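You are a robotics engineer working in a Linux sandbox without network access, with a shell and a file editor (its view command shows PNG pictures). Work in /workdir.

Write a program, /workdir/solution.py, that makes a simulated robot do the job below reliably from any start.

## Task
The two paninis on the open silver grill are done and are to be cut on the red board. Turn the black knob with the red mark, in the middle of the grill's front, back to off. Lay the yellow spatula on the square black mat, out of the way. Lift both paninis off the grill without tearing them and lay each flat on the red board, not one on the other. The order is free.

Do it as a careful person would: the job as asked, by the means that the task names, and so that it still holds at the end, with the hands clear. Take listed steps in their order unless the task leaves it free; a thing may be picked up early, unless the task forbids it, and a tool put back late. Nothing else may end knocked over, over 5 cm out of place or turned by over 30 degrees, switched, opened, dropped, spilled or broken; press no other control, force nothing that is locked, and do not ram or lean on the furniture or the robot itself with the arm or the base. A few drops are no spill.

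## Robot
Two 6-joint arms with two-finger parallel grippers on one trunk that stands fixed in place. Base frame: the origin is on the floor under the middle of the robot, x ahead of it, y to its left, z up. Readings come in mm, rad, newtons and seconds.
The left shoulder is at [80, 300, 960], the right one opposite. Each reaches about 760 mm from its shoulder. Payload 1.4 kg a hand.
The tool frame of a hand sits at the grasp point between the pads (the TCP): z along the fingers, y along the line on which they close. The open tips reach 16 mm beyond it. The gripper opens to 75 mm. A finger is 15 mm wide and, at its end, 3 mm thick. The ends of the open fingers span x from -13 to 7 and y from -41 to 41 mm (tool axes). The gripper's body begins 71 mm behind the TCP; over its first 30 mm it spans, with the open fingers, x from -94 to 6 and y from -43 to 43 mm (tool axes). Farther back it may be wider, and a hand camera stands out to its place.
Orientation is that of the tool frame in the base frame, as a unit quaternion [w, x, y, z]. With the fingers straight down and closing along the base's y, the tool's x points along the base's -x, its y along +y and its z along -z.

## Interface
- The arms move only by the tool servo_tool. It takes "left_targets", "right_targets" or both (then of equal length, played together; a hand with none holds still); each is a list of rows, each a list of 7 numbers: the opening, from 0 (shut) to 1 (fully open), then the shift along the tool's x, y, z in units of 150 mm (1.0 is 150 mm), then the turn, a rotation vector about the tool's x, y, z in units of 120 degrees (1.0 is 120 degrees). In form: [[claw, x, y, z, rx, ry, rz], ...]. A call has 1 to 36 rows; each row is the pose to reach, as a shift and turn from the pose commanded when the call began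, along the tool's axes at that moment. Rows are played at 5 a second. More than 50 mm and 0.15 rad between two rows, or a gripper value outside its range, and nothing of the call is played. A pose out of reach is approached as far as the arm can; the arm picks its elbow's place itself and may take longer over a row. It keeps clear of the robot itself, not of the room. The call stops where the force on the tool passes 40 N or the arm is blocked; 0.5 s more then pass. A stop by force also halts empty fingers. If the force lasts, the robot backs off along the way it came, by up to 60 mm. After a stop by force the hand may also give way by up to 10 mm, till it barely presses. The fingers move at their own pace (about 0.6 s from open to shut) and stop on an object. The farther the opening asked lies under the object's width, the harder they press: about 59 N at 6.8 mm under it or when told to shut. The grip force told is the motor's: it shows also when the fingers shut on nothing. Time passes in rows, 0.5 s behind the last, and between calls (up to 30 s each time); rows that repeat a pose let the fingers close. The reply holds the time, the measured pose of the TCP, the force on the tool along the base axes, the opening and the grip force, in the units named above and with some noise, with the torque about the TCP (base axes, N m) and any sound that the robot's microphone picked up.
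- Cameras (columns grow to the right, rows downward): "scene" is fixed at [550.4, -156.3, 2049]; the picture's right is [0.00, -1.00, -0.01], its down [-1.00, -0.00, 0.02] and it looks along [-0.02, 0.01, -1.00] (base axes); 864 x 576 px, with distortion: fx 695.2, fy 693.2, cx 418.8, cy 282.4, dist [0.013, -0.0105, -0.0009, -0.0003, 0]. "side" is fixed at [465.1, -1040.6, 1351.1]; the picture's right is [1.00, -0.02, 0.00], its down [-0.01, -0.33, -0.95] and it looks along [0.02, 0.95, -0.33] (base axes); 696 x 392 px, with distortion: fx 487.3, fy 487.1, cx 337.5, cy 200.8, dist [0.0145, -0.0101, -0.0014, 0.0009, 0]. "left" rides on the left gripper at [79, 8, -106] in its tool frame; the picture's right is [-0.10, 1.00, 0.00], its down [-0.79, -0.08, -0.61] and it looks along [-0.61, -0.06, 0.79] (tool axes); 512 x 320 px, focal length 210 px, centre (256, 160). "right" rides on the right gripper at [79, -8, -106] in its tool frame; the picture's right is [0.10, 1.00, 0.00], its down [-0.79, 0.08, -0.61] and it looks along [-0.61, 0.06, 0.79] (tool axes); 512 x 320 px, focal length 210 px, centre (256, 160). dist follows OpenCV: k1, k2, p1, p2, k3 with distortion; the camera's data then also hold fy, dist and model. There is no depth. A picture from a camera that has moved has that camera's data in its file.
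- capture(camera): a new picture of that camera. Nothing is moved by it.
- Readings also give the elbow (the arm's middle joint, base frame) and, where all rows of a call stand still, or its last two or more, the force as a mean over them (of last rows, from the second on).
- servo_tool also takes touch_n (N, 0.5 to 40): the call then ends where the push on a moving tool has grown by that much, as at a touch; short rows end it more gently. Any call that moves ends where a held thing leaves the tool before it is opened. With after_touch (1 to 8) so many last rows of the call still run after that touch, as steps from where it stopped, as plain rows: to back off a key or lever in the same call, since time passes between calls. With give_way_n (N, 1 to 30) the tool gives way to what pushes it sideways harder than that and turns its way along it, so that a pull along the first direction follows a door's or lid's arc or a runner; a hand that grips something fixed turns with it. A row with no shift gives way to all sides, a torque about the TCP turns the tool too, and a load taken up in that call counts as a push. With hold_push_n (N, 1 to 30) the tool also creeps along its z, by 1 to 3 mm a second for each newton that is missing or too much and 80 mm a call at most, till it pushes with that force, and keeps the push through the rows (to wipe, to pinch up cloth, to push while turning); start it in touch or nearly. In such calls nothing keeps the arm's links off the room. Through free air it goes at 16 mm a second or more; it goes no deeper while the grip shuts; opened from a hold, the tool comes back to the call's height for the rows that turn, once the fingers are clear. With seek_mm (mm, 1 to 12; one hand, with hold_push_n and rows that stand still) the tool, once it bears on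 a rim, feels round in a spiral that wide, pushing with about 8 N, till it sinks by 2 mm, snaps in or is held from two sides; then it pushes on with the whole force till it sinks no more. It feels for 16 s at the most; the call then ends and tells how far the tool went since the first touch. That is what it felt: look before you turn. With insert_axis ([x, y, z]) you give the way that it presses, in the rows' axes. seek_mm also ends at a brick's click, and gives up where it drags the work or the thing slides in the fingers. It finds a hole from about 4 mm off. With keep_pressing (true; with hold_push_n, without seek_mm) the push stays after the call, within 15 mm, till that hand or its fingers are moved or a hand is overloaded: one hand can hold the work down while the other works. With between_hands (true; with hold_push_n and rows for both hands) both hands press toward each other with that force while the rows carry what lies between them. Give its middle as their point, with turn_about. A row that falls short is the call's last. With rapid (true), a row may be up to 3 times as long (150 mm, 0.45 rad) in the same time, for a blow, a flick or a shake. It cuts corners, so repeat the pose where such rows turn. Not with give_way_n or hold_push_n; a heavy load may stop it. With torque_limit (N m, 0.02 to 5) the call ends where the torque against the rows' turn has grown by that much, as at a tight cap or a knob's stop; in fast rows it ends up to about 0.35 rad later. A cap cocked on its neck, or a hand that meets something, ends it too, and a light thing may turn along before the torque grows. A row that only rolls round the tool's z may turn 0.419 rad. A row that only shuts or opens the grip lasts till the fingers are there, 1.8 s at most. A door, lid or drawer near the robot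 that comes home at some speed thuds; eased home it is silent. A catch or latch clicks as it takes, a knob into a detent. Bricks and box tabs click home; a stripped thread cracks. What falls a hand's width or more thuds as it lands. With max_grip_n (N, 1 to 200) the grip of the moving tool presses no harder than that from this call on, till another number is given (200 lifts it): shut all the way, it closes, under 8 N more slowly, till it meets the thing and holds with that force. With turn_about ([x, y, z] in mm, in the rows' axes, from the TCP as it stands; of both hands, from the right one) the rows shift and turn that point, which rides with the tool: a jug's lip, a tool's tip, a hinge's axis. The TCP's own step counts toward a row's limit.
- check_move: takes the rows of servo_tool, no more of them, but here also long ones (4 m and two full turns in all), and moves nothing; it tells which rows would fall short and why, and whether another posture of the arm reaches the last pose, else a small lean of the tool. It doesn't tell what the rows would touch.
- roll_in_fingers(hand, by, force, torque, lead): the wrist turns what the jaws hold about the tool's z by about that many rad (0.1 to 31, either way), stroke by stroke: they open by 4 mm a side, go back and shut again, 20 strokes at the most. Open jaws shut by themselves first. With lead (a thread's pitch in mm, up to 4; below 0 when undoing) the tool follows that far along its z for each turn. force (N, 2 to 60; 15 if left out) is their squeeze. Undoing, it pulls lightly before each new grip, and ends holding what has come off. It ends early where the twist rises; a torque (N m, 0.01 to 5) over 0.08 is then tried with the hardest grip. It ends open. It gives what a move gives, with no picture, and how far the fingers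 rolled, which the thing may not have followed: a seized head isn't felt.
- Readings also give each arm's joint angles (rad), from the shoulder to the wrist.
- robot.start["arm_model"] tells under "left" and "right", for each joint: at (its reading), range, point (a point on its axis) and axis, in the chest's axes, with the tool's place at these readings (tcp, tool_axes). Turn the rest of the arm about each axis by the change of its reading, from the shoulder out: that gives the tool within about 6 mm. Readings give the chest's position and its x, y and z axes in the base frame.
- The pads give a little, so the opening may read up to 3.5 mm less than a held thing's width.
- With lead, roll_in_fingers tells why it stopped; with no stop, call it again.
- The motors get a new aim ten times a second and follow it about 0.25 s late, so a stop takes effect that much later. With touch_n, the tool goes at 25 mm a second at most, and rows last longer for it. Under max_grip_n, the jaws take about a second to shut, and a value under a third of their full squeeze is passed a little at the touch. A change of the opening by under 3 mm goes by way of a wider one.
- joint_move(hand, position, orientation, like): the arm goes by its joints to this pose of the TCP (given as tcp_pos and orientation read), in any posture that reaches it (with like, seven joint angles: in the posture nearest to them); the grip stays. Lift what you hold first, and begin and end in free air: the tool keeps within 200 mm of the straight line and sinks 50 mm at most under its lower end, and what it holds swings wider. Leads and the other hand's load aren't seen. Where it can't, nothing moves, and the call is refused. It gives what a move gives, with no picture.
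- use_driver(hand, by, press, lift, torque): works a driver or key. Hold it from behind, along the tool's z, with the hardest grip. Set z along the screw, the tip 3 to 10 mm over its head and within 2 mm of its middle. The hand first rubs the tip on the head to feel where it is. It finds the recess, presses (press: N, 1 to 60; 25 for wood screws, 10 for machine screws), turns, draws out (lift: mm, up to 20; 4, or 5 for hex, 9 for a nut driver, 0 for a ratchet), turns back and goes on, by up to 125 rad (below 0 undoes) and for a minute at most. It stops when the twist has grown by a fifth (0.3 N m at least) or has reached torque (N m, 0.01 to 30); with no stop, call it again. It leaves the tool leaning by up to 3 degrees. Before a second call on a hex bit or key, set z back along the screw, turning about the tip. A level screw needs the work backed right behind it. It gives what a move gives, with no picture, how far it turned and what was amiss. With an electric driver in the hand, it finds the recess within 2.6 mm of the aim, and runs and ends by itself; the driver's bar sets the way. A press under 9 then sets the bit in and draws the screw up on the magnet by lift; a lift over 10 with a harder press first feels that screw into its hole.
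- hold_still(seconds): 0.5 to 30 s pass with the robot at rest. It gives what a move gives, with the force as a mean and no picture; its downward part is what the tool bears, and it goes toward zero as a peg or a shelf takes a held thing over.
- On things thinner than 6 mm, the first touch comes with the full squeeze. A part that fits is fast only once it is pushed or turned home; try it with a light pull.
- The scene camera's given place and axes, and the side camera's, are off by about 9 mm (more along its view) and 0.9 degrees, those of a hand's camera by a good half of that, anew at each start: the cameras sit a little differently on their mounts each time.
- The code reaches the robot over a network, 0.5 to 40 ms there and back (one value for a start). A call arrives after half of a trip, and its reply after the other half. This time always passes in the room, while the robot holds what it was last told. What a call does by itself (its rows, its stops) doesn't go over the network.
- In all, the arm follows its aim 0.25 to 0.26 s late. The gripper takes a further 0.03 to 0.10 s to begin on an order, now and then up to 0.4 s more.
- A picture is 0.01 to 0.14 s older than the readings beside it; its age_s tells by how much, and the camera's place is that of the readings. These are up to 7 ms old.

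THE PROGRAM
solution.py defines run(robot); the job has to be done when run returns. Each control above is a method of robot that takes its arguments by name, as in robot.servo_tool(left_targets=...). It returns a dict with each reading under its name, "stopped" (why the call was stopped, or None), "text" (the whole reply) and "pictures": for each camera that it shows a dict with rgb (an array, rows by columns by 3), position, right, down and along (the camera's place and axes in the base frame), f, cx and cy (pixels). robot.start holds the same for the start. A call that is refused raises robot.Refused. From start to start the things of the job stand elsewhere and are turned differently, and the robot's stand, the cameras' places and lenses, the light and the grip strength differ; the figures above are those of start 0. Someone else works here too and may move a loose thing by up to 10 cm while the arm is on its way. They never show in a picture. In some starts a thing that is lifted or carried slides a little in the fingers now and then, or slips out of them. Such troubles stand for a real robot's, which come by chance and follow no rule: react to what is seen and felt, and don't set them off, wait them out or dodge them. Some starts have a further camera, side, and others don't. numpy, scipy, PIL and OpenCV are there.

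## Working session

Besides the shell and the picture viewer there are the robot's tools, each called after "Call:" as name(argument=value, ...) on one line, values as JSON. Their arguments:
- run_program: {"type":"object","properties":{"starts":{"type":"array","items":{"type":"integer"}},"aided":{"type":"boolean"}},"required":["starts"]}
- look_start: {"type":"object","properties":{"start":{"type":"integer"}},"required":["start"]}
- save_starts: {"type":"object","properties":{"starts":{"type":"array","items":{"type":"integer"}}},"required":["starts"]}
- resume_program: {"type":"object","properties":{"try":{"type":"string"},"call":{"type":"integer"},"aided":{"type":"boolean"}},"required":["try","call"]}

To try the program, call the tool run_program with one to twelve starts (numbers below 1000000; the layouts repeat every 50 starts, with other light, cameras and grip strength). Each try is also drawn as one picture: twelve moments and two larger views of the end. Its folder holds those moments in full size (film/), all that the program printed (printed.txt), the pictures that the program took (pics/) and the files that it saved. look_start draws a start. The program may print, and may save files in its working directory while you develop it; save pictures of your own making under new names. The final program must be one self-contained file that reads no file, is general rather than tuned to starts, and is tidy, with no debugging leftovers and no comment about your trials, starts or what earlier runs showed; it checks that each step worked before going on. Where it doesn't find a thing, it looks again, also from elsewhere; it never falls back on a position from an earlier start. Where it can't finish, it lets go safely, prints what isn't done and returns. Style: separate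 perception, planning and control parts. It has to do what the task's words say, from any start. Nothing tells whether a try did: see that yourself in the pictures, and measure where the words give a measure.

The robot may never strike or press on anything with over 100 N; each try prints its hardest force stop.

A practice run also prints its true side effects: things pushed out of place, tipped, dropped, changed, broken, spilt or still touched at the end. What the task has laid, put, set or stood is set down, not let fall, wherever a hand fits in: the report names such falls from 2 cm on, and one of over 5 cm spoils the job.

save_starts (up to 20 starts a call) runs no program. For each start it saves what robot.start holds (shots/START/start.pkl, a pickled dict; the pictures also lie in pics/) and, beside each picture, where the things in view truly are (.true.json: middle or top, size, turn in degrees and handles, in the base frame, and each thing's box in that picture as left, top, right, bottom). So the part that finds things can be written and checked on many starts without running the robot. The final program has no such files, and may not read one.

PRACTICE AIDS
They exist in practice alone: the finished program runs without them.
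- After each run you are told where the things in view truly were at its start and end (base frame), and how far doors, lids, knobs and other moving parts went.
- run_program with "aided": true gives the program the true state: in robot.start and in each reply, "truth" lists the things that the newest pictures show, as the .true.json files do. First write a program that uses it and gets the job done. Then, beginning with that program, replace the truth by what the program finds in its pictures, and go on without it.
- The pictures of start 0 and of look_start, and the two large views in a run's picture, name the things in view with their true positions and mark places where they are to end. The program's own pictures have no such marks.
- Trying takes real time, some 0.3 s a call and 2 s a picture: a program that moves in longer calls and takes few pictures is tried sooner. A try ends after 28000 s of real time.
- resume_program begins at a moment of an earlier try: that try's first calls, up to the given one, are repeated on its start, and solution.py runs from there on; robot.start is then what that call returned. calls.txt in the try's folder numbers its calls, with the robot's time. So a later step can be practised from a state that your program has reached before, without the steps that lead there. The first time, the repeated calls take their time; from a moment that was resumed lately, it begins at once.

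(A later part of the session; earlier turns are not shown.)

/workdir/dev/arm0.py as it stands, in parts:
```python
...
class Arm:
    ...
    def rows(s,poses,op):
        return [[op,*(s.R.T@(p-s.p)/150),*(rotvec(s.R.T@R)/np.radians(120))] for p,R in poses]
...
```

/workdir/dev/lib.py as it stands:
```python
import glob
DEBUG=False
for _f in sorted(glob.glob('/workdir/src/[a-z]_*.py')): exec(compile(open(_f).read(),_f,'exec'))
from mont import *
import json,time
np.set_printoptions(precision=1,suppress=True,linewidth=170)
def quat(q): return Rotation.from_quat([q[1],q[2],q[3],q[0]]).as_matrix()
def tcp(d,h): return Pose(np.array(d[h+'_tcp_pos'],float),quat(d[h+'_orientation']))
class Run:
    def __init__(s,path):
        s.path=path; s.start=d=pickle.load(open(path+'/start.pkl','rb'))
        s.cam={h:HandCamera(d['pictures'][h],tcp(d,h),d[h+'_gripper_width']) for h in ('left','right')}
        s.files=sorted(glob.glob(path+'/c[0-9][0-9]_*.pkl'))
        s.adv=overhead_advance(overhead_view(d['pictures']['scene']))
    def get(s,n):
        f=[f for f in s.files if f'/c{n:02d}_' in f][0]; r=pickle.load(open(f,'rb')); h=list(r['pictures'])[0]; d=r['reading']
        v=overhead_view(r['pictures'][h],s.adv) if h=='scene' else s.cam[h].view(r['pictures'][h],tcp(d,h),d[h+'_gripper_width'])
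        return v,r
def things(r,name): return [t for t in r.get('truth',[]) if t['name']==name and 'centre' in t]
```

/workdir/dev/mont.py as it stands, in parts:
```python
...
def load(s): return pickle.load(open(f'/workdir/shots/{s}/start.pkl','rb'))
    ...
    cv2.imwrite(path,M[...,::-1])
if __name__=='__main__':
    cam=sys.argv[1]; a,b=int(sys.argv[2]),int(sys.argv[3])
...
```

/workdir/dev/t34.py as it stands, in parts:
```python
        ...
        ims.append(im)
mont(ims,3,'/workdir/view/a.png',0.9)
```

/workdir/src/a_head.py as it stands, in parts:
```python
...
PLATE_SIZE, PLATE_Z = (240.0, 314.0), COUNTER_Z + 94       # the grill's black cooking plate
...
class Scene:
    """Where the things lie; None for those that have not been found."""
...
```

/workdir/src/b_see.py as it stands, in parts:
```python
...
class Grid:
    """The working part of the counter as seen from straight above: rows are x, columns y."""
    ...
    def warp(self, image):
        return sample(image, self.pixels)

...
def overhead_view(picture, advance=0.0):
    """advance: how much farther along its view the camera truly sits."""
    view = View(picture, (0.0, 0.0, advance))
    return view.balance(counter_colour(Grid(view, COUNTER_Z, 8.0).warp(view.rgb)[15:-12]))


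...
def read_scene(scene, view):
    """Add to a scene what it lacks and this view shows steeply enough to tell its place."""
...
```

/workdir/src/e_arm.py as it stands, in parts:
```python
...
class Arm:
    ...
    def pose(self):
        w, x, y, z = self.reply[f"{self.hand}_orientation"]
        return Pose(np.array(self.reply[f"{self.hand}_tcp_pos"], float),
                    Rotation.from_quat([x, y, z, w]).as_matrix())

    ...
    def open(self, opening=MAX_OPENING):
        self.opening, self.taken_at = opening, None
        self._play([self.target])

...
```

Call:
run_program(starts=[200,201,203,204,205,206,207,209,212,213,215,217])

```text
start 200: the program ran to its end; ended at 151 s after 92 calls; force stops 0; side effects: none; picture: runs/026_start200/film.png
truly, at the start (base frame, mm): function dial middle [512.0, -518.0, 957.0], turned to 80.5 degrees (shut 0.0, open 80.0); high heat spatula middle [550.0, -181.0, 936.0], turned -90.0 degrees; table mat top [571.0, 160.0, 916.0], turned 171.0 degrees; panini middle [620.0, -457.0, 1024.0]; board top [550.0, -180.0, 921.0], turned 0.0 degrees; panini middle [616.0, -590.0, 1024.0]; heat dial middle [512.0, -590.0, 956.0], turned to 216.0 degrees (shut 0.0, open 216.0); table mat middle [571.0, 160.0, 913.0], turned 171.0 degrees; dinner plate middle [550.0, 600.0, 922.0], turned -90.0 degrees; top right drawer unit drawer middle [542.0, -590.0, 778.0], slid to 0.0 (shut 0.0, open 475.0); panini grill middle [650.0, -520.0, 974.0], turned -90.0 degrees; left cabinet drawer middle [542.0, 555.0, 778.0], slid to 0.0 (shut 0.0, open 475.0); plastic board middle [550.0, -180.0, 915.0], turned 0.0 degrees
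truly, at the end (base frame, mm): function dial middle [512.0, -518.0, 957.0], turned to 0.3 degrees (shut 0.0, open 80.0); high heat spatula middle [580.0, 148.0, 932.0], turned -54.0 degrees; table mat top [571.0, 160.0, 916.0], turned 171.0 degrees; panini middle [612.0, -175.0, 941.0]; board top [550.0, -180.0, 921.0], turned 0.0 degrees; panini middle [474.0, -215.0, 941.0]; heat dial middle [512.0, -590.0, 956.0], turned to 216.0 degrees (shut 0.0, open 216.0); dinner plate middle [550.0, 600.0, 922.0], turned -90.0 degrees; panini grill middle [650.0, -520.0, 974.0], turned -90.0 degrees; left cabinet drawer middle [542.0, 555.0, 778.0], slid to 0.0 (shut 0.0, open 475.0); top right drawer unit drawer middle [542.0, -590.0, 778.0], slid to 0.0 (shut 0.0, open 475.0); plastic board middle [550.0, -180.0, 915.0], turned 0.0 degrees
truly, parts that move: function dial turns from 0 (shut) to 80 (open) degrees: 80.5 at the start, 0.3 to 80.5 on the way, 0.3 at the end; heat dial turns from 0 (shut) to 216 (open) degrees: 216 at the start, 216 to 216 on the way, 216 at the end; top right drawer unit drawer slides from 0 (shut) to 475 (open) mm: 0 at the start, 0 to 0 on the way, 0 at the end; left cabinet drawer slides from 0 (shut) to 475 (open) mm: 0 at the start, 0 to 0 on the way, 0 at the end; second right drawer unit drawer slides from 0 (shut) to 475 (open) mm: 0 at the start, 0 to 0 on the way, 0 at the end; upper grill plate turns from 0 (shut) to 21 (open) degrees: 2.6 at the start, 2.1 to 2.6 on the way, 2.1 at the end; grill lid turns from 0 (shut) to 90 (open) degrees: 90 at the start, 90 to 90 on the way, 90 at the end; middle cabinet drawer slides from 0 (shut) to 475 (open) mm: 0 at the start, 0 to 0 on the way, 0 at the end

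start 201: the program ran to its end; ended at 154 s after 92 calls; force stops 0; side effects: none; picture: runs/026_start201/film.png
truly, at the start (base frame, mm): function dial middle [512.0, -518.0, 957.0], turned to 80.5 degrees (shut 0.0, open 80.0); high heat spatula middle [550.0, -181.0, 936.0], turned -90.0 degrees; table mat top [460.0, 221.0, 916.0], turned 169.0 degrees; panini middle [620.0, -457.0, 1024.0]; board top [550.0, -180.0, 921.0], turned 0.0 degrees; panini middle [616.0, -590.0, 1024.0]; table mat middle [460.0, 221.0, 913.0], turned 169.0 degrees; heat dial middle [512.0, -590.0, 956.0], turned to 216.0 degrees (shut 0.0, open 216.0); dinner plate middle [550.0, 600.0, 922.0], turned -90.0 degrees; top right drawer unit drawer middle [542.0, -590.0, 778.0], slid to 0.0 (shut 0.0, open 475.0); panini grill middle [650.0, -520.0, 974.0], turned -90.0 degrees; left cabinet drawer middle [542.0, 555.0, 778.0], slid to 0.0 (shut 0.0, open 475.0); plastic board middle [550.0, -180.0, 915.0], turned 0.0 degrees
truly, at the end (base frame, mm): function dial middle [512.0, -518.0, 957.0], turned to 0.5 degrees (shut 0.0, open 80.0); high heat spatula middle [473.0, 228.0, 932.0], turned -56.0 degrees; table mat top [460.0, 221.0, 916.0], turned 169.0 degrees; panini middle [615.0, -150.0, 941.0]; board top [550.0, -180.0, 921.0], turned 0.0 degrees; panini middle [485.0, -187.0, 941.0]; heat dial middle [512.0, -590.0, 956.0], turned to 216.0 degrees (shut 0.0, open 216.0); dinner plate middle [550.0, 600.0, 922.0], turned -90.0 degrees; table mat middle [460.0, 221.0, 913.0], turned 169.0 degrees; left cabinet drawer middle [542.0, 555.0, 778.0], slid to 0.0 (shut 0.0, open 475.0); panini grill middle [650.0, -520.0, 974.0], turned -90.0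 degrees; top right drawer unit drawer middle [542.0, -590.0, 778.0], slid to 0.0 (shut 0.0, open 475.0); drip drawer middle [660.0, -632.0, 929.0], slid to 0.0 (shut 0.0, open 95.0)
truly, parts that move: function dial turns from 0 (shut) to 80 (open) degrees: 80.5 at the start, 0.5 to 80.5 on the way, 0.5 at the end; heat dial turns from 0 (shut) to 216 (open) degrees: 216 at the start, 216 to 216 on the way, 216 at the end; top right drawer unit drawer slides from 0 (shut) to 475 (open) mm: 0 at the start, 0 to 0 on the way, 0 at the end; left cabinet drawer slides from 0 (shut) to 475 (open) mm: 0 at the start, 0 to 0 on the way, 0 at the end; drip drawer slides from 0 (shut) to 95 (open) mm: 0 at the start, 0 to 0 on the way, 0 at the end; second right drawer unit drawer slides from 0 (shut) to 475 (open) mm: 0 at the start, 0 to 0 on the way, 0 at the end; upper grill plate turns from 0 (shut) to 21 (open) degrees: 2.6 at the start, 2.1 to 2.6 on the way, 2.1 at the end; grill lid turns from 0 (shut) to 90 (open) degrees: 90 at the start, 90 to 90 on the way, 90 at the end

start 203: the program ran to its end; ended at 155 s after 90 calls; force stops 0; side effects: none; picture: runs/026_start203/film.png
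truly, at the start (base frame, mm): function dial middle [512.0, -518.0, 957.0], turned to 80.5 degrees (shut 0.0, open 80.0); high heat spatula middle [550.0, -181.0, 936.0], turned -90.0 degrees; table mat top [518.0, 241.0, 916.0], turned -91.0 degrees; panini middle [620.0, -457.0, 1024.0]; board top [550.0, -180.0, 921.0], turned 0.0 degrees; panini middle [616.0, -590.0, 1024.0]; table mat middle [518.0, 241.0, 913.0], turned -91.0 degrees; heat dial middle [512.0, -590.0, 956.0], turned to 216.0 degrees (shut 0.0, open 216.0); dinner plate middle [550.0, 600.0, 922.0], turned -90.0 degrees; top right drawer unit drawer middle [542.0, -590.0, 778.0], slid to 0.0 (shut 0.0, open 475.0); panini grill middle [650.0, -520.0, 974.0], turned -90.0 degrees; left cabinet drawer middle [542.0, 555.0, 778.0], slid to 0.0 (shut 0.0, open 475.0); plastic board middle [550.0, -180.0, 915.0], turned 0.0 degrees
truly, at the end (base frame, mm): function dial middle [512.0, -518.0, 957.0], turned to 0.8 degrees (shut 0.0, open 80.0); high heat spatula middle [523.0, 235.0, 932.0], turned -50.0 degrees; table mat top [518.0, 241.0, 916.0], turned -91.0 degrees; panini middle [605.0, -165.0, 941.0]; board top [550.0, -180.0, 921.0], turned 0.0 degrees; panini middle [464.0, -199.0, 941.0]; heat dial middle [512.0, -590.0, 956.0], turned to 216.0 degrees (shut 0.0, open 216.0); dinner plate middle [550.0, 600.0, 922.0], turned -90.0 degrees; panini grill middle [650.0, -520.0, 974.0], turned -90.0 degrees; table mat middle [518.0, 241.0, 913.0], turned -91.0 degrees; top right drawer unit drawer middle [542.0, -590.0, 778.0], slid to 0.0 (shut 0.0, open 475.0); drip drawer middle [660.0, -632.0, 929.0], slid to 0.0 (shut 0.0, open 95.0); plastic board middle [550.0, -180.0, 915.0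], turned 0.0 degrees
truly, parts that move: function dial turns from 0 (shut) to 80 (open) degrees: 80.5 at the start, 0.8 to 80.5 on the way, 0.8 at the end; heat dial turns from 0 (shut) to 216 (open) degrees: 216 at the start, 216 to 216 on the way, 216 at the end; top right drawer unit drawer slides from 0 (shut) to 475 (open) mm: 0 at the start, 0 to 0 on the way, 0 at the end; left cabinet drawer slides from 0 (shut) to 475 (open) mm: 0 at the start, 0 to 0 on the way, 0 at the end; drip drawer slides from 0 (shut) to 95 (open) mm: 0 at the start, 0 to 0 on the way, 0 at the end; second right drawer unit drawer slides from 0 (shut) to 475 (open) mm: 0 at the start, 0 to 0 on the way, 0 at the end; upper grill plate turns from 0 (shut) to 21 (open) degrees: 2.6 at the start, 2.1 to 2.6 on the way, 2.1 at the end; grill lid turns from 0 (shut) to 90 (open) degrees: 90 at the start, 90 to 90 on the way, 90 at the end

start 204: the program ran to its end; ended at 130 s after 79 calls; force stops 0; side effects: none; picture: runs/026_start204/film.png
truly, at the start (base frame, mm): function dial middle [512.0, -518.0, 957.0], turned to 80.5 degrees (shut 0.0, open 80.0); high heat spatula middle [550.0, -181.0, 936.0], turned -90.0 degrees; table mat top [472.0, 156.0, 916.0], turned -8.0 degrees; panini middle [620.0, -457.0, 1024.0]; board top [550.0, -180.0, 921.0], turned 0.0 degrees; panini middle [616.0, -590.0, 1024.0]; table mat middle [472.0, 156.0, 913.0], turned -8.0 degrees; heat dial middle [512.0, -590.0, 956.0], turned to 216.0 degrees (shut 0.0, open 216.0); dinner plate middle [550.0, 600.0, 922.0], turned -90.0 degrees; top right drawer unit drawer middle [542.0, -590.0, 778.0], slid to 0.0 (shut 0.0, open 475.0); panini grill middle [650.0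, -520.0, 974.0], turned -90.0 degrees; left cabinet drawer middle [542.0, 555.0, 778.0], slid to 0.0 (shut 0.0, open 475.0); plastic board middle [550.0, -180.0, 915.0], turned 0.0 degrees
truly, at the end (base frame, mm): function dial middle [512.0, -518.0, 957.0], turned to 0.8 degrees (shut 0.0, open 80.0); high heat spatula middle [475.0, 153.0, 932.0], turned -41.0 degrees; table mat top [472.0, 156.0, 916.0], turned -8.0 degrees; panini middle [605.0, -159.0, 941.0]; board top [552.0, -180.0, 921.0], turned 0.0 degrees; panini middle [460.0, -193.0, 941.0]; heat dial middle [512.0, -590.0, 956.0], turned to 216.0 degrees (shut 0.0, open 216.0); dinner plate middle [550.0, 600.0, 922.0], turned -90.0 degrees; panini grill middle [650.0, -520.0, 974.0], turned -90.0 degrees; left cabinet drawer middle [542.0, 555.0, 778.0], slid to 0.0 (shut 0.0, open 475.0); top right drawer unit drawer middle [542.0, -590.0, 778.0], slid to 0.0 (shut 0.0, open 475.0); drip drawer middle [660.0, -632.0, 929.0], slid to 0.0 (shut 0.0, open 95.0); table mat middle [472.0, 156.0, 913.0], turned -8.0 degrees
truly, parts that move: function dial turns from 0 (shut) to 80 (open) degrees: 80.5 at the start, 0.7 to 80.5 on the way, 0.8 at the end; heat dial turns from 0 (shut) to 216 (open) degrees: 216 at the start, 216 to 216 on the way, 216 at the end; top right drawer unit drawer slides from 0 (shut) to 475 (open) mm: 0 at the start, 0 to 0 on the way, 0 at the end; left cabinet drawer slides from 0 (shut) to 475 (open) mm: 0 at the start, 0 to 0 on the way, 0 at the end; drip drawer slides from 0 (shut) to 95 (open) mm: 0 at the start, 0 to 0 on the way, 0 at the end; second right drawer unit drawer slides from 0 (shut) to 475 (open) mm: 0 at the start, 0 to 0 on the way, 0 at the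 end; upper grill plate turns from 0 (shut) to 21 (open) degrees: 2.6 at the start, 2.1 to 2.6 on the way, 2.1 at the end; grill lid turns from 0 (shut) to 90 (open) degrees: 90 at the start, 90 to 90 on the way, 90 at the end

start 205: the program ran to its end; ended at 159 s after 96 calls; force stops 0; side effects: none; picture: runs/026_start205/film.png
truly, at the start (base frame, mm): function dial middle [512.0, -468.0, 957.0], turned to 80.5 degrees (shut 0.0, open 80.0); high heat spatula middle [550.0, -131.0, 936.0], turned -90.0 degrees; table mat top [539.0, 251.0, 916.0], turned 48.0 degrees; panini middle [620.0, -407.0, 1024.0]; board top [550.0, -130.0, 921.0], turned 0.0 degrees; panini middle [616.0, -540.0, 1024.0]; table mat middle [539.0, 251.0, 913.0], turned 48.0 degrees; heat dial middle [512.0, -540.0, 956.0], turned to 216.0 degrees (shut 0.0, open 216.0); top right drawer unit drawer middle [542.0, -540.0, 778.0], slid to 0.0 (shut 0.0, open 475.0); panini grill middle [650.0, -470.0, 974.0], turned -90.0 degrees; middle cabinet drawer middle [542.0, 35.0, 778.0], slid to 0.0 (shut 0.0, open 475.0); dinner plate middle [550.0, 650.0, 922.0], turned -90.0 degrees
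truly, at the end (base frame, mm): function dial middle [512.0, -468.0, 957.0], turned to 0.0 degrees (shut 0.0, open 80.0); high heat spatula middle [541.0, 250.0, 932.0], turned 0.0 degrees; table mat top [539.0, 251.0, 916.0], turned 48.0 degrees; panini middle [614.0, -120.0, 941.0]; board top [550.0, -130.0, 921.0], turned 0.0 degrees; panini middle [469.0, -146.0, 941.0]; heat dial middle [512.0, -540.0, 956.0], turned to 216.0 degrees (shut 0.0, open 216.0); dinner plate middle [550.0, 650.0, 922.0], turned -90.0 degrees; panini grill middle [650.0, -470.0, 974.0], turned -90.0 degrees; top right drawer unit drawer middle [542.0, -540.0, 778.0], slid to 0.0 (shut 0.0, open 475.0); table mat middle [539.0, 251.0, 913.0], turned 48.0 degrees
truly, parts that move: function dial turns from 0 (shut) to 80 (open) degrees: 80.5 at the start, -0 to 80.5 on the way, 0 at the end; heat dial turns from 0 (shut) to 216 (open) degrees: 216 at the start, 216 to 216 on the way, 216 at the end; top right drawer unit drawer slides from 0 (shut) to 475 (open) mm: 0 at the start, 0 to 0 on the way, 0 at the end; middle cabinet drawer slides from 0 (shut) to 475 (open) mm: 0 at the start, 0 to 0 on the way, 0 at the end; second right drawer unit drawer slides from 0 (shut) to 475 (open) mm: 0 at the start, 0 to 0 on the way, 0 at the end; upper grill plate turns from 0 (shut) to 21 (open) degrees: 2.6 at the start, 2.1 to 2.6 on the way, 2.1 at the end; grill lid turns from 0 (shut) to 90 (open) degrees: 90 at the start, 90 to 90 on the way, 90 at the end; left cabinet drawer slides from 0 (shut) to 475 (open) mm: 0 at the start, 0 to 0 on the way, 0 at the end

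start 206: the program ran to its end; ended at 160 s after 95 calls; force stops 0; side effects: none; picture: runs/026_start206/film.png
truly, at the start (base frame, mm): function dial middle [512.0, -518.0, 957.0], turned to 80.5 degrees (shut 0.0, open 80.0); high heat spatula middle [550.0, -181.0, 936.0], turned -90.0 degrees; table mat top [531.0, 213.0, 916.0], turned 135.0 degrees; panini middle [620.0, -457.0, 1024.0]; board top [550.0, -180.0, 921.0], turned 0.0 degrees; panini middle [616.0, -590.0, 1024.0]; table mat middle [531.0, 213.0, 913.0], turned 135.0 degrees; heat dial middle [512.0, -590.0, 956.0], turned to 216.0 degrees (shut 0.0, open 216.0); dinner plate middle [550.0, 600.0, 922.0], turned -90.0 degrees; top right drawer unit drawer middle [542.0, -590.0, 778.0], slid to 0.0 (shut 0.0, open 475.0); panini grill middle [650.0, -520.0, 974.0], turned -90.0 degrees; left cabinet drawer middle [542.0, 555.0, 778.0], slid to 0.0 (shut 0.0, open 475.0); plastic board middle [550.0, -180.0, 915.0], turned 0.0 degrees
truly, at the end (base frame, mm): function dial middle [512.0, -518.0, 957.0], turned to -0.7 degrees (shut 0.0, open 80.0); high heat spatula middle [516.0, 207.0, 932.0], turned -1.0 degrees; table mat top [531.0, 213.0, 916.0], turned 135.0 degrees; panini middle [599.0, -162.0, 941.0]; board top [550.0, -180.0, 921.0], turned 0.0 degrees; panini middle [461.0, -211.0, 941.0]; heat dial middle [512.0, -590.0, 956.0], turned to 216.0 degrees (shut 0.0, open 216.0); dinner plate middle [550.0, 600.0, 922.0], turned -90.0 degrees; panini grill middle [650.0, -520.0, 974.0], turned -90.0 degrees; top right drawer unit drawer middle [542.0, -590.0, 778.0], slid to 0.0 (shut 0.0, open 475.0); table mat middle [531.0, 213.0, 913.0],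 turned 135.0 degrees; plastic board middle [550.0, -180.0, 915.0], turned 0.0 degrees
truly, parts that move: function dial turns from 0 (shut) to 80 (open) degrees: 80.5 at the start, -0.8 to 80.5 on the way, -0.7 at the end; heat dial turns from 0 (shut) to 216 (open) degrees: 216 at the start, 216 to 216 on the way, 216 at the end; top right drawer unit drawer slides from 0 (shut) to 475 (open) mm: 0 at the start, 0 to 0 on the way, 0 at the end; left cabinet drawer slides from 0 (shut) to 475 (open) mm: 0 at the start, 0 to 0 on the way, 0 at the end; second right drawer unit drawer slides from 0 (shut) to 475 (open) mm: 0 at the start, 0 to 0 on the way, 0 at the end; upper grill plate turns from 0 (shut) to 21 (open) degrees: 2.6 at the start, 2.1 to 2.6 on the way, 2.1 at the end; grill lid turns from 0 (shut) to 90 (open) degrees: 90 at the start, 90 to 90 on the way, 90 at the end; middle cabinet drawer slides from 0 (shut) to 475 (open) mm: 0 at the start, 0 to 0 on the way, 0 at the end

start 207: the program ran to its end; ended at 143 s after 88 calls; force stops 0; side effects: none; picture: runs/026_start207/film.png
truly, at the start (base frame, mm): function dial middle [512.0, -518.0, 957.0], turned to 80.5 degrees (shut 0.0, open 80.0); high heat spatula middle [550.0, -181.0, 936.0], turned -90.0 degrees; table mat top [483.0, 168.0, 916.0], turned 89.0 degrees; panini middle [620.0, -457.0, 1024.0]; board top [550.0, -180.0, 921.0], turned 0.0 degrees; panini middle [616.0, -590.0, 1024.0]; table mat middle [483.0, 168.0, 913.0], turned 89.0 degrees; heat dial middle [512.0, -590.0, 956.0], turned to 216.0 degrees (shut 0.0, open 216.0); dinner plate middle [550.0, 600.0, 922.0], turned -90.0 degrees; top right drawer unit drawer middle [542.0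, -590.0, 778.0], slid to 0.0 (shut 0.0, open 475.0); panini grill middle [650.0, -520.0, 974.0], turned -90.0 degrees; left cabinet drawer middle [542.0, 555.0, 778.0], slid to 0.0 (shut 0.0, open 475.0); plastic board middle [550.0, -180.0, 915.0], turned 0.0 degrees
truly, at the end (base frame, mm): function dial middle [512.0, -518.0, 957.0], turned to -0.7 degrees (shut 0.0, open 80.0); high heat spatula middle [489.0, 159.0, 932.0], turned -43.0 degrees; table mat top [483.0, 168.0, 916.0], turned 89.0 degrees; panini middle [610.0, -163.0, 941.0]; board top [550.0, -180.0, 921.0], turned 0.0 degrees; panini middle [463.0, -202.0, 941.0]; heat dial middle [512.0, -590.0, 956.0], turned to 216.0 degrees (shut 0.0, open 216.0); dinner plate middle [550.0, 600.0, 922.0], turned -90.0 degrees; panini grill middle [650.0, -520.0, 974.0], turned -90.0 degrees; left cabinet drawer middle [542.0, 555.0, 778.0], slid to 0.0 (shut 0.0, open 475.0); top right drawer unit drawer middle [542.0, -590.0, 778.0], slid to 0.0 (shut 0.0, open 475.0); table mat middle [483.0, 168.0, 913.0], turned 89.0 degrees; drip drawer middle [660.0, -632.0, 929.0], slid to 0.0 (shut 0.0, open 95.0); plastic board middle [550.0, -180.0, 915.0], turned 0.0 degrees
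truly, parts that move: function dial turns from 0 (shut) to 80 (open) degrees: 80.5 at the start, -0.8 to 80.5 on the way, -0.7 at the end; heat dial turns from 0 (shut) to 216 (open) degrees: 216 at the start, 216 to 216 on the way, 216 at the end; top right drawer unit drawer slides from 0 (shut) to 475 (open) mm: 0 at the start, 0 to 0 on the way, 0 at the end; left cabinet drawer slides from 0 (shut) to 475 (open) mm: 0 at the start, 0 to 0 on the way, 0 at the end; drip drawer slides from 0 (shut) to 95 (open) mm: 0 at the start, 0 to 0 on the way, 0 at the end; second right drawer unit drawer slides from 0 (shut) to 475 (open) mm: 0 at the start, 0 to 0 on the way, 0 at the end; upper grill plate turns from 0 (shut) to 21 (open) degrees: 2.6 at the start, 2.2 to 2.6 on the way, 2.2 at the end; grill lid turns from 0 (shut) to 90 (open) degrees: 90 at the start, 90 to 90 on the way, 90 at the end

start 209: the program ran to its end; ended at 175 s after 106 calls; force stops 0; side effects: none; picture: runs/026_start209/film.png
truly, at the start (base frame, mm): function dial middle [512.0, -518.0, 957.0], turned to 80.5 degrees (shut 0.0, open 80.0); high heat spatula middle [550.0, -181.0, 936.0], turned -90.0 degrees; table mat top [483.0, 174.0, 916.0], turned 91.0 degrees; panini middle [620.0, -457.0, 1024.0]; board top [550.0, -180.0, 921.0], turned 0.0 degrees; panini middle [616.0, -590.0, 1024.0]; table mat middle [483.0, 174.0, 913.0], turned 91.0 degrees; heat dial middle [512.0, -590.0, 956.0], turned to 216.0 degrees (shut 0.0, open 216.0); dinner plate middle [550.0, 600.0, 922.0], turned -90.0 degrees; top right drawer unit drawer middle [542.0, -590.0, 778.0], slid to 0.0 (shut 0.0, open 475.0); panini grill middle [650.0, -520.0, 974.0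], turned -90.0 degrees; left cabinet drawer middle [542.0, 555.0, 778.0], slid to 0.0 (shut 0.0, open 475.0); plastic board middle [550.0, -180.0, 915.0], turned 0.0 degrees
truly, at the end (base frame, mm): function dial middle [512.0, -518.0, 957.0], turned to -0.5 degrees (shut 0.0, open 80.0); high heat spatula middle [472.0, 162.0, 932.0], turned -44.0 degrees; table mat top [483.0, 174.0, 916.0], turned 91.0 degrees; panini middle [598.0, -174.0, 941.0]; board top [550.0, -180.0, 921.0], turned 0.0 degrees; panini middle [461.0, -224.0, 941.0]; heat dial middle [512.0, -590.0, 956.0], turned to 216.0 degrees (shut 0.0, open 216.0); panini grill middle [650.0, -520.0, 974.0], turned -90.0 degrees; top right drawer unit drawer middle [542.0, -590.0, 778.0], slid to 0.0 (shut 0.0, open 475.0); table mat middle [483.0, 174.0, 913.0], turned 91.0 degrees; plastic board middle [550.0, -180.0, 915.0], turned 0.0 degrees
truly, parts that move: function dial turns from 0 (shut) to 80 (open) degrees: 80.5 at the start, -0.5 to 80.5 on the way, -0.5 at the end; heat dial turns from 0 (shut) to 216 (open) degrees: 216 at the start, 216 to 216 on the way, 216 at the end; top right drawer unit drawer slides from 0 (shut) to 475 (open) mm: 0 at the start, 0 to 0 on the way, 0 at the end; left cabinet drawer slides from 0 (shut) to 475 (open) mm: 0 at the start, 0 to 0 on the way, 0 at the end; second right drawer unit drawer slides from 0 (shut) to 475 (open) mm: 0 at the start, 0 to 0 on the way, 0 at the end; upper grill plate turns from 0 (shut) to 21 (open) degrees: 2.6 at the start, 2.1 to 2.6 on the way, 2.1 at the end; grill lid turns from 0 (shut) to 90 (open) degrees: 90 at the start, 90 to 90 on the way, 90 at the end; middle cabinet drawer slides from 0 (shut) to 475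 (open) mm: 0 at the start, 0 to 0 on the way, 0 at the end
spatula: stopped in row 7 (right hand): the held thing left the tool; the commanded pose is now the measured one

start 212: the program ran to its end; ended at 145 s after 89 calls; force stops 0; side effects: none; picture: runs/026_start212/film.png
truly, at the start (base frame, mm): function dial middle [512.0, -518.0, 957.0], turned to 80.5 degrees (shut 0.0, open 80.0); high heat spatula middle [550.0, -181.0, 936.0], turned -90.0 degrees; table mat top [528.0, 195.0, 916.0], turned -107.0 degrees; panini middle [620.0, -457.0, 1024.0]; board top [550.0, -180.0, 921.0], turned 0.0 degrees; panini middle [616.0, -590.0, 1024.0]; table mat middle [528.0, 195.0, 913.0], turned -107.0 degrees; heat dial middle [512.0, -590.0, 956.0], turned to 216.0 degrees (shut 0.0, open 216.0); dinner plate middle [550.0, 600.0, 922.0], turned -90.0 degrees; top right drawer unit drawer middle [542.0, -590.0, 778.0], slid to 0.0 (shut 0.0, open 475.0); panini grill middle [650.0, -520.0, 974.0], turned -90.0 degrees; left cabinet drawer middle [542.0, 555.0, 778.0], slid to 0.0 (shut 0.0, open 475.0); plastic board middle [550.0, -180.0, 915.0], turned 0.0 degrees
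truly, at the end (base frame, mm): function dial middle [512.0, -518.0, 957.0], turned to -0.7 degrees (shut 0.0, open 80.0); high heat spatula middle [516.0, 180.0, 932.0], turned -60.0 degrees; table mat top [527.0, 194.0, 916.0], turned -107.0 degrees; panini middle [602.0, -166.0, 941.0]; board top [550.0, -180.0, 921.0], turned 0.0 degrees; panini middle [462.0, -218.0, 941.0]; heat dial middle [512.0, -590.0, 956.0], turned to 216.0 degrees (shut 0.0, open 216.0); dinner plate middle [550.0, 600.0, 922.0], turned -90.0 degrees; panini grill middle [650.0, -520.0, 974.0], turned -90.0 degrees; top right drawer unit drawer middle [542.0, -590.0, 778.0], slid to 0.0 (shut 0.0, open 475.0); table mat middle [527.0, 194.0, 913.0], turned -107.0 degrees; drip drawer middle [660.0, -632.0, 929.0], slid to 0.0 (shut 0.0, open 95.0); plastic board middle [550.0, -180.0, 915.0], turned 0.0 degrees
truly, parts that move: function dial turns from 0 (shut) to 80 (open) degrees: 80.5 at the start, -0.8 to 80.5 on the way, -0.7 at the end; heat dial turns from 0 (shut) to 216 (open) degrees: 216 at the start, 216 to 216 on the way, 216 at the end; top right drawer unit drawer slides from 0 (shut) to 475 (open) mm: 0 at the start, 0 to 0 on the way, 0 at the end; left cabinet drawer slides from 0 (shut) to 475 (open) mm: 0 at the start, 0 to 0 on the way, 0 at the end; drip drawer slides from 0 (shut) to 95 (open) mm: 0 at the start, 0 to 0 on the way, 0 at the end; second right drawer unit drawer slides from 0 (shut) to 475 (open) mm: 0 at the start, 0 to 0 on the way, 0 at the end; upper grill plate turns from 0 (shut) to 21 (open) degrees: 2.6 at the start, 2.1 to 2.6 on the way, 2.1 at the end; grill lid turns from 0 (shut) to 90 (open) degrees: 90 at the start, 90 to 90 on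 the way, 90 at the end

start 213: the program ran to its end; ended at 494 s after 206 calls; force stops 0; side effects: none; picture: runs/026_start213/film.png
truly, at the start (base frame, mm): function dial middle [512.0, -518.0, 957.0], turned to 80.5 degrees (shut 0.0, open 80.0); high heat spatula middle [550.0, -181.0, 936.0], turned -90.0 degrees; table mat top [474.0, 192.0, 916.0], turned -166.0 degrees; panini middle [620.0, -457.0, 1024.0]; board top [550.0, -180.0, 921.0], turned 0.0 degrees; panini middle [616.0, -590.0, 1024.0]; table mat middle [474.0, 192.0, 913.0], turned -166.0 degrees; heat dial middle [512.0, -590.0, 956.0], turned to 216.0 degrees (shut 0.0, open 216.0); dinner plate middle [550.0, 600.0, 922.0], turned -90.0 degrees; top right drawer unit drawer middle [542.0, -590.0, 778.0], slid to 0.0 (shut 0.0, open 475.0); panini grill middle [650.0, -520.0, 974.0], turned -90.0 degrees; left cabinet drawer middle [542.0, 555.0, 778.0], slid to 0.0 (shut 0.0, open 475.0); plastic board middle [550.0, -180.0, 915.0], turned 0.0 degrees
truly, at the end (base frame, mm): function dial middle [512.0, -518.0, 957.0], turned to -0.7 degrees (shut 0.0, open 80.0); high heat spatula middle [479.0, 189.0, 932.0], turned -28.0 degrees; table mat top [474.0, 192.0, 916.0], turned -166.0 degrees; panini middle [581.0, -118.0, 941.0]; board top [550.0, -180.0, 921.0], turned 0.0 degrees; panini middle [620.0, -177.0, 966.0]; heat dial middle [512.0, -590.0, 956.0], turned to 216.0 degrees (shut 0.0, open 216.0); dinner plate middle [550.0, 600.0, 922.0], turned -90.0 degrees; panini grill middle [650.0, -520.0, 974.0], turned -90.0 degrees; top right drawer unit drawer middle [542.0, -590.0, 778.0], slid to 0.0 (shut 0.0, open 475.0); table mat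 middle [474.0, 192.0, 913.0], turned -166.0 degrees; plastic board middle [550.0, -180.0, 915.0], turned 0.0 degrees
truly, parts that move: function dial turns from 0 (shut) to 80 (open) degrees: 80.5 at the start, -0.8 to 80.5 on the way, -0.7 at the end; heat dial turns from 0 (shut) to 216 (open) degrees: 216 at the start, 216 to 216 on the way, 216 at the end; top right drawer unit drawer slides from 0 (shut) to 475 (open) mm: 0 at the start, 0 to 0 on the way, 0 at the end; left cabinet drawer slides from 0 (shut) to 475 (open) mm: 0 at the start, 0 to 0 on the way, 0 at the end; upper grill plate turns from 0 (shut) to 21 (open) degrees: 2.6 at the start, 2.1 to 2.6 on the way, 2.1 at the end; grill lid turns from 0 (shut) to 90 (open) degrees: 90 at the start, 90 to 90 on the way, 90 at the end; middle cabinet drawer slides from 0 (shut) to 475 (open) mm: 0 at the start, 0 to 0 on the way, 0 at the end; microwave timer dial turns from 0 (shut) to 300 (open) degrees: 0 at the start, 0 to 0 on the way, 0 at the end
panini: none can be taken to the board
panini: none can be taken to the board
panini: none can be taken to the board
panini: the right hand fell short of its aim
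panini: none can be taken to the board
panini: none can be taken to the board
panini: none can be taken to the board
panini: none can be taken to the board
Not done: the paninis are not both on the board.

start 215: the program ran to its end; ended at 175 s after 104 calls; force stops 0; side effects: none; picture: runs/026_start215/film.png
truly, at the start (base frame, mm): function dial middle [512.0, -468.0, 957.0], turned to 80.5 degrees (shut 0.0, open 80.0); high heat spatula middle [550.0, -131.0, 936.0], turned -90.0 degrees; table mat top [535.0, 272.0, 916.0], turned 68.0 degrees; panini middle [620.0, -407.0, 1024.0]; board top [550.0, -130.0, 921.0], turned 0.0 degrees; panini middle [616.0, -540.0, 1024.0]; table mat middle [535.0, 272.0, 913.0], turned 68.0 degrees; heat dial middle [512.0, -540.0, 956.0], turned to 216.0 degrees (shut 0.0, open 216.0); top right drawer unit drawer middle [542.0, -540.0, 778.0], slid to 0.0 (shut 0.0, open 475.0); panini grill middle [650.0, -470.0, 974.0], turned -90.0 degrees; middle cabinet drawer middle [542.0, 35.0, 778.0], slid to 0.0 (shut 0.0, open 475.0); dinner plate middle [550.0, 650.0, 922.0], turned -90.0 degrees
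truly, at the end (base frame, mm): function dial middle [512.0, -468.0, 957.0], turned to -0.8 degrees (shut 0.0, open 80.0); high heat spatula middle [536.0, 261.0, 932.0], turned -70.0 degrees; table mat top [535.0, 272.0, 916.0], turned 68.0 degrees; panini middle [608.0, -127.0, 941.0]; board top [551.0, -131.0, 921.0], turned 0.0 degrees; panini middle [469.0, -164.0, 941.0]; heat dial middle [512.0, -540.0, 956.0], turned to 216.0 degrees (shut 0.0, open 216.0); dinner plate middle [550.0, 650.0, 922.0], turned -90.0 degrees; table mat middle [535.0, 272.0, 913.0], turned 68.0 degrees; panini grill middle [650.0, -470.0, 974.0], turned -90.0 degrees; top right drawer unit drawer middle [542.0, -540.0, 778.0], slid to 0.0 (shut 0.0, open 475.0)
truly, parts that move: function dial turns from 0 (shut) to 80 (open) degrees: 80.5 at the start, -0.8 to 80.5 on the way, -0.8 at the end; heat dial turns from 0 (shut) to 216 (open) degrees: 216 at the start, 216 to 216 on the way, 216 at the end; top right drawer unit drawer slides from 0 (shut) to 475 (open) mm: 0 at the start, 0 to 0 on the way, 0 at the end; middle cabinet drawer slides from 0 (shut) to 475 (open) mm: 0 at the start, 0 to 0 on the way, 0 at the end; second right drawer unit drawer slides from 0 (shut) to 475 (open) mm: 0 at the start, 0 to 0 on the way, 0 at the end; upper grill plate turns from 0 (shut) to 21 (open) degrees: 2.6 at the start, 2.1 to 2.6 on the way, 2.1 at the end; grill lid turns from 0 (shut) to 90 (open) degrees: 90 at the start, 90 to 90 on the way, 90 at the end; left cabinet drawer slides from 0 (shut) to 475 (open) mm: 0 at the start, 0 to 0 on the way, 0 at the end
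spatula: stopped in row 7 (right hand): the held thing left the tool; the commanded pose is now the measured one

start 217: the program ran to its end; ended at 156 s after 92 calls; force stops 0; side effects: none; picture: runs/026_start217/film.png
truly, at the start (base frame, mm): function dial middle [512.0, -518.0, 957.0], turned to 80.5 degrees (shut 0.0, open 80.0); high heat spatula middle [550.0, -181.0, 936.0], turned -90.0 degrees; table mat top [571.0, 171.0, 916.0], turned -28.0 degrees; panini middle [620.0, -457.0, 1024.0]; board top [550.0, -180.0, 921.0], turned 0.0 degrees; panini middle [616.0, -590.0, 1024.0]; heat dial middle [512.0, -590.0, 956.0], turned to 216.0 degrees (shut 0.0, open 216.0); table mat middle [571.0, 171.0, 913.0], turned -28.0 degrees; dinner plate middle [550.0, 600.0, 922.0], turned -90.0 degrees; top right drawer unit drawer middle [542.0, -590.0, 778.0], slid to 0.0 (shut 0.0, open 475.0); panini grill middle [650.0, -520.0, 974.0], turned -90.0 degrees; left cabinet drawer middle [542.0, 555.0, 778.0], slid to 0.0 (shut 0.0, open 475.0); plastic board middle [550.0, -180.0, 915.0], turned 0.0 degrees
truly, at the end (base frame, mm): function dial middle [512.0, -518.0, 957.0], turned to -0.9 degrees (shut 0.0, open 80.0); high heat spatula middle [568.0, 157.0, 932.0], turned -68.0 degrees; table mat top [572.0, 171.0, 916.0], turned -28.0 degrees; panini middle [610.0, -163.0, 941.0]; board top [550.0, -180.0, 921.0], turned 0.0 degrees; panini middle [467.0, -199.0, 941.0]; heat dial middle [512.0, -590.0, 956.0], turned to 216.0 degrees (shut 0.0, open 216.0); dinner plate middle [550.0, 600.0, 922.0], turned -90.0 degrees; panini grill middle [650.0, -520.0, 974.0], turned -90.0 degrees; top right drawer unit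 drawer middle [542.0, -590.0, 778.0], slid to 0.0 (shut 0.0, open 475.0); drip drawer middle [660.0, -632.0, 929.0], slid to 0.0 (shut 0.0, open 95.0); plastic board middle [550.0, -180.0, 915.0], turned 0.0 degrees
truly, parts that move: function dial turns from 0 (shut) to 80 (open) degrees: 80.5 at the start, -0.9 to 80.5 on the way, -0.9 at the end; heat dial turns from 0 (shut) to 216 (open) degrees: 216 at the start, 216 to 216 on the way, 216 at the end; top right drawer unit drawer slides from 0 (shut) to 475 (open) mm: 0 at the start, 0 to 0 on the way, 0 at the end; left cabinet drawer slides from 0 (shut) to 475 (open) mm: 0 at the start, 0 to 0 on the way, 0 at the end; drip drawer slides from 0 (shut) to 95 (open) mm: 0 at the start, 0 to 0 on the way, 0 at the end; second right drawer unit drawer slides from 0 (shut) to 475 (open) mm: 0 at the start, 0 to 0 on the way, 0 at the end; upper grill plate turns from 0 (shut) to 21 (open) degrees: 2.6 at the start, 2.1 to 2.6 on the way, 2.1 at the end; grill lid turns from 0 (shut) to 90 (open) degrees: 90 at the start, 90 to 90 on the way, 90 at the end
```

View /workdir/runs/026_start213/film.png

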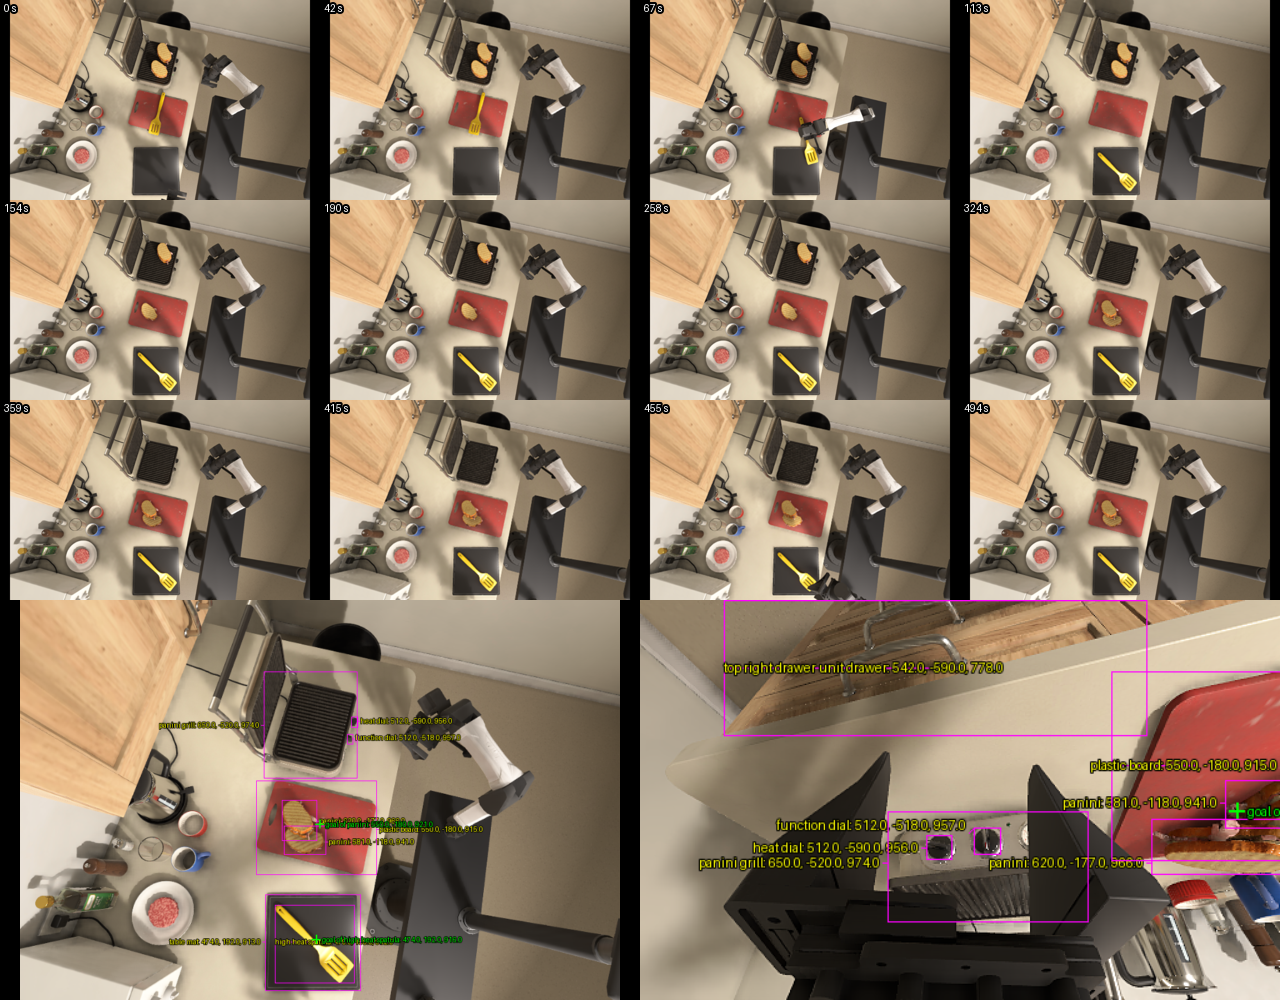

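```bash
cd /workdir; ls runs/026_start213 runs/026_start213/pics | head -80 | tr '\n' ' '; sed -n 50,125p runs/026_start213/calls.txt | cut -c1-150
```

```text
runs/026_start213: calls.txt film film.png pics printed.txt solution.py  runs/026_start213/pics: 000_left.json 000_left.png 000_right.json 000_right.png 000_scene.json 000_scene.png 000_side.json 000_side.png 004_scene.json 004_scene.png 005_scene.json 005_scene.png 007_right.json 007_right.png 011_right.json 011_right.png 016_right.json 016_right.png 028_right.json 028_right.png 031_scene.json 031_scene.png 032_scene.json 032_scene.png 034_right.json 034_right.png 038_right.json 038_right.png 047_scene.json 047_scene.png 054_scene.json 054_scene.png 055_scene.json 055_scene.png 057_right.json 057_right.png 061_left.json 061_left.png 072_scene.json 072_scene.png 079_scene.json 079_scene.png 080_scene.json 080_scene.png 082_right.json 082_right.png 086_right.json 086_right.png 099_scene.json 099_scene.png 106_scene.json 106_scene.png 107_scene.json 107_scene.png 109_right.json 109_right.png 113_right.json 113_right.png 117_left.json 117_left.png 120_scene.json 120_scene.png 121_scene.json 121_scene.png 123_right.json 123_right.png 127_right.json 127_right.png 131_left.json 131_left.png 133_scene.json 50 92.5 s capture
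51 93.9 s servo_tool
52 94.6 s servo_tool
53 95.3 s servo_tool
54 97.0 s servo_tool
55 97.7 s servo_tool
56 99.8 s servo_tool
57 101.8 s servo_tool
58 104.7 s servo_tool
59 104.7 s capture
60 105.8 s servo_tool
61 107.7 s servo_tool
62 108.6 s servo_tool
63 109.7 s servo_tool
64 113.1 s servo_tool
65 113.1 s capture
66 114.7 s capture
67 119.6 s servo_tool
68 119.6 s capture
69 124.5 s servo_tool
70 127.8 s servo_tool
71 127.8 s capture
72 128.6 s servo_tool
73 129.3 s servo_tool
74 130.0 s servo_tool
75 131.1 s servo_tool
76 131.9 s servo_tool
77 133.6 s servo_tool
78 135.5 s servo_tool
79 137.0 s servo_tool
80 139.3 s servo_tool
81 144.4 s servo_tool
82 144.4 s capture
83 145.6 s servo_tool
84 147.7 s servo_tool
85 149.0 s servo_tool
86 150.5 s servo_tool
87 154.3 s servo_tool
88 154.3 s capture
89 155.7 s capture
90 160.5 s servo_tool
91 160.5 s capture
92 165.3 s servo_tool
93 171.1 s servo_tool
94 171.1 s capture
95 176.9 s servo_tool
96 182.7 s servo_tool
97 182.7 s capture
98 188.5 s servo_tool
99 188.5 s capture
100 189.9 s capture
101 194.7 s servo_tool
102 194.7 s capture
103 199.5 s servo_tool
104 205.3 s servo_tool
105 205.3 s capture
106 211.1 s servo_tool
107 216.9 s servo_tool
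108 216.9 s capture
109 222.7 s servo_tool
110 222.7 s capture
111 224.0 s capture
112 228.9 s servo_tool
113 228.9 s capture
114 233.8 s servo_tool
115 239.5 s servo_tool
116 239.5 s capture
117 245.4 s servo_tool
118 251.2 s servo_tool
119 251.2 s capture
120 257.0 s servo_tool
121 257.0 s capture
122 258.4 s capture
123 263.2 s servo_tool
124 263.2 s capture
125 268.1 s servo_tool
```

```bash
cd /workdir/dev; cat mont.py; cat > t35.py <<'E'
from lib import *
import sys
from PIL import Image
def pic(run,name):
    d=json.load(open(f'/workdir/runs/{run}/pics/{name}.json')) if isinstance(run,str) else None
    d['rgb']=np.array(Image.open(f'/workdir/runs/{run}/pics/{name}.png').convert('RGB')); return d
if __name__=='__main__':
    run=sys.argv[1]; rows=[]
    for n in sys.argv[2:]:
        p=pic(run,n+'_scene'); v=overhead_view(p); sc=read_scene(Scene(),v)
        print(n,[(q.pose.p.round(),round(q.pose.yaw)) for q in sc.paninis],sc.complete)
        g=Grid(v,PLATE_Z,1.5); cut=lambda a:a[100:400,130:620]
        rows.append(np.hstack([cut(g.warp(v.rgb))]+[np.dstack([(255*cut(g.warp(m))).astype(np.uint8)]*3) for m in (v.crumb,v.bread)]))
    Image.fromarray(np.vstack(rows)).save('/workdir/view/a.png')
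E
cat ../runs/026_start213/pics/004_scene.json | cut -c1-600; python3 t35.py 026_start213 004 079 106
```

```text
import sys, pickle, numpy as np, cv2
def load(s): return pickle.load(open(f'/workdir/shots/{s}/start.pkl','rb'))
def mont(ims, cols, path, scale=1.0):
    ims=[cv2.resize(i,None,fx=scale,fy=scale,interpolation=cv2.INTER_AREA if scale<1 else cv2.INTER_CUBIC) for i in ims]
    h=max(i.shape[0] for i in ims); w=max(i.shape[1] for i in ims)
    rows=(len(ims)+cols-1)//cols
    M=np.zeros((rows*h,cols*w,3),np.uint8)
    for k,i in enumerate(ims):
        M[k//cols*h:k//cols*h+i.shape[0],k%cols*w:k%cols*w+i.shape[1]]=i
    cv2.imwrite(path,M[...,::-1])
if __name__=='__main__':
    cam=sys.argv[1]; a,b=int(sys.argv[2]),int(sys.argv[3])
    ims=[]
    for s in range(a,b):
        d=load(s)
        if cam in d['pictures']:
            im=d['pictures'][cam]['rgb'].copy()
            cv2.putText(im,str(s),(10,30),0,1,(255,0,255),2); ims.append(im)
    mont(ims,3,'/workdir/view/m.png',float(sys.argv[4]))
{"position": [528.8, 32.9, 2079.0], "right": [-0.9716, -0.2366, 0.0], "down": [-0.2283, 0.9377, -0.2617], "along": [0.0619, -0.2543, -0.9651], "f": 478.7, "cx": 418.8, "cy": 282.4, "fy": 477.3, "dist": [0.013, -0.0105, -0.0009, -0.0003, 0], "model": "radial", "age_s": 0.102}
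004 [] False
079 [] False
106 [] False
```

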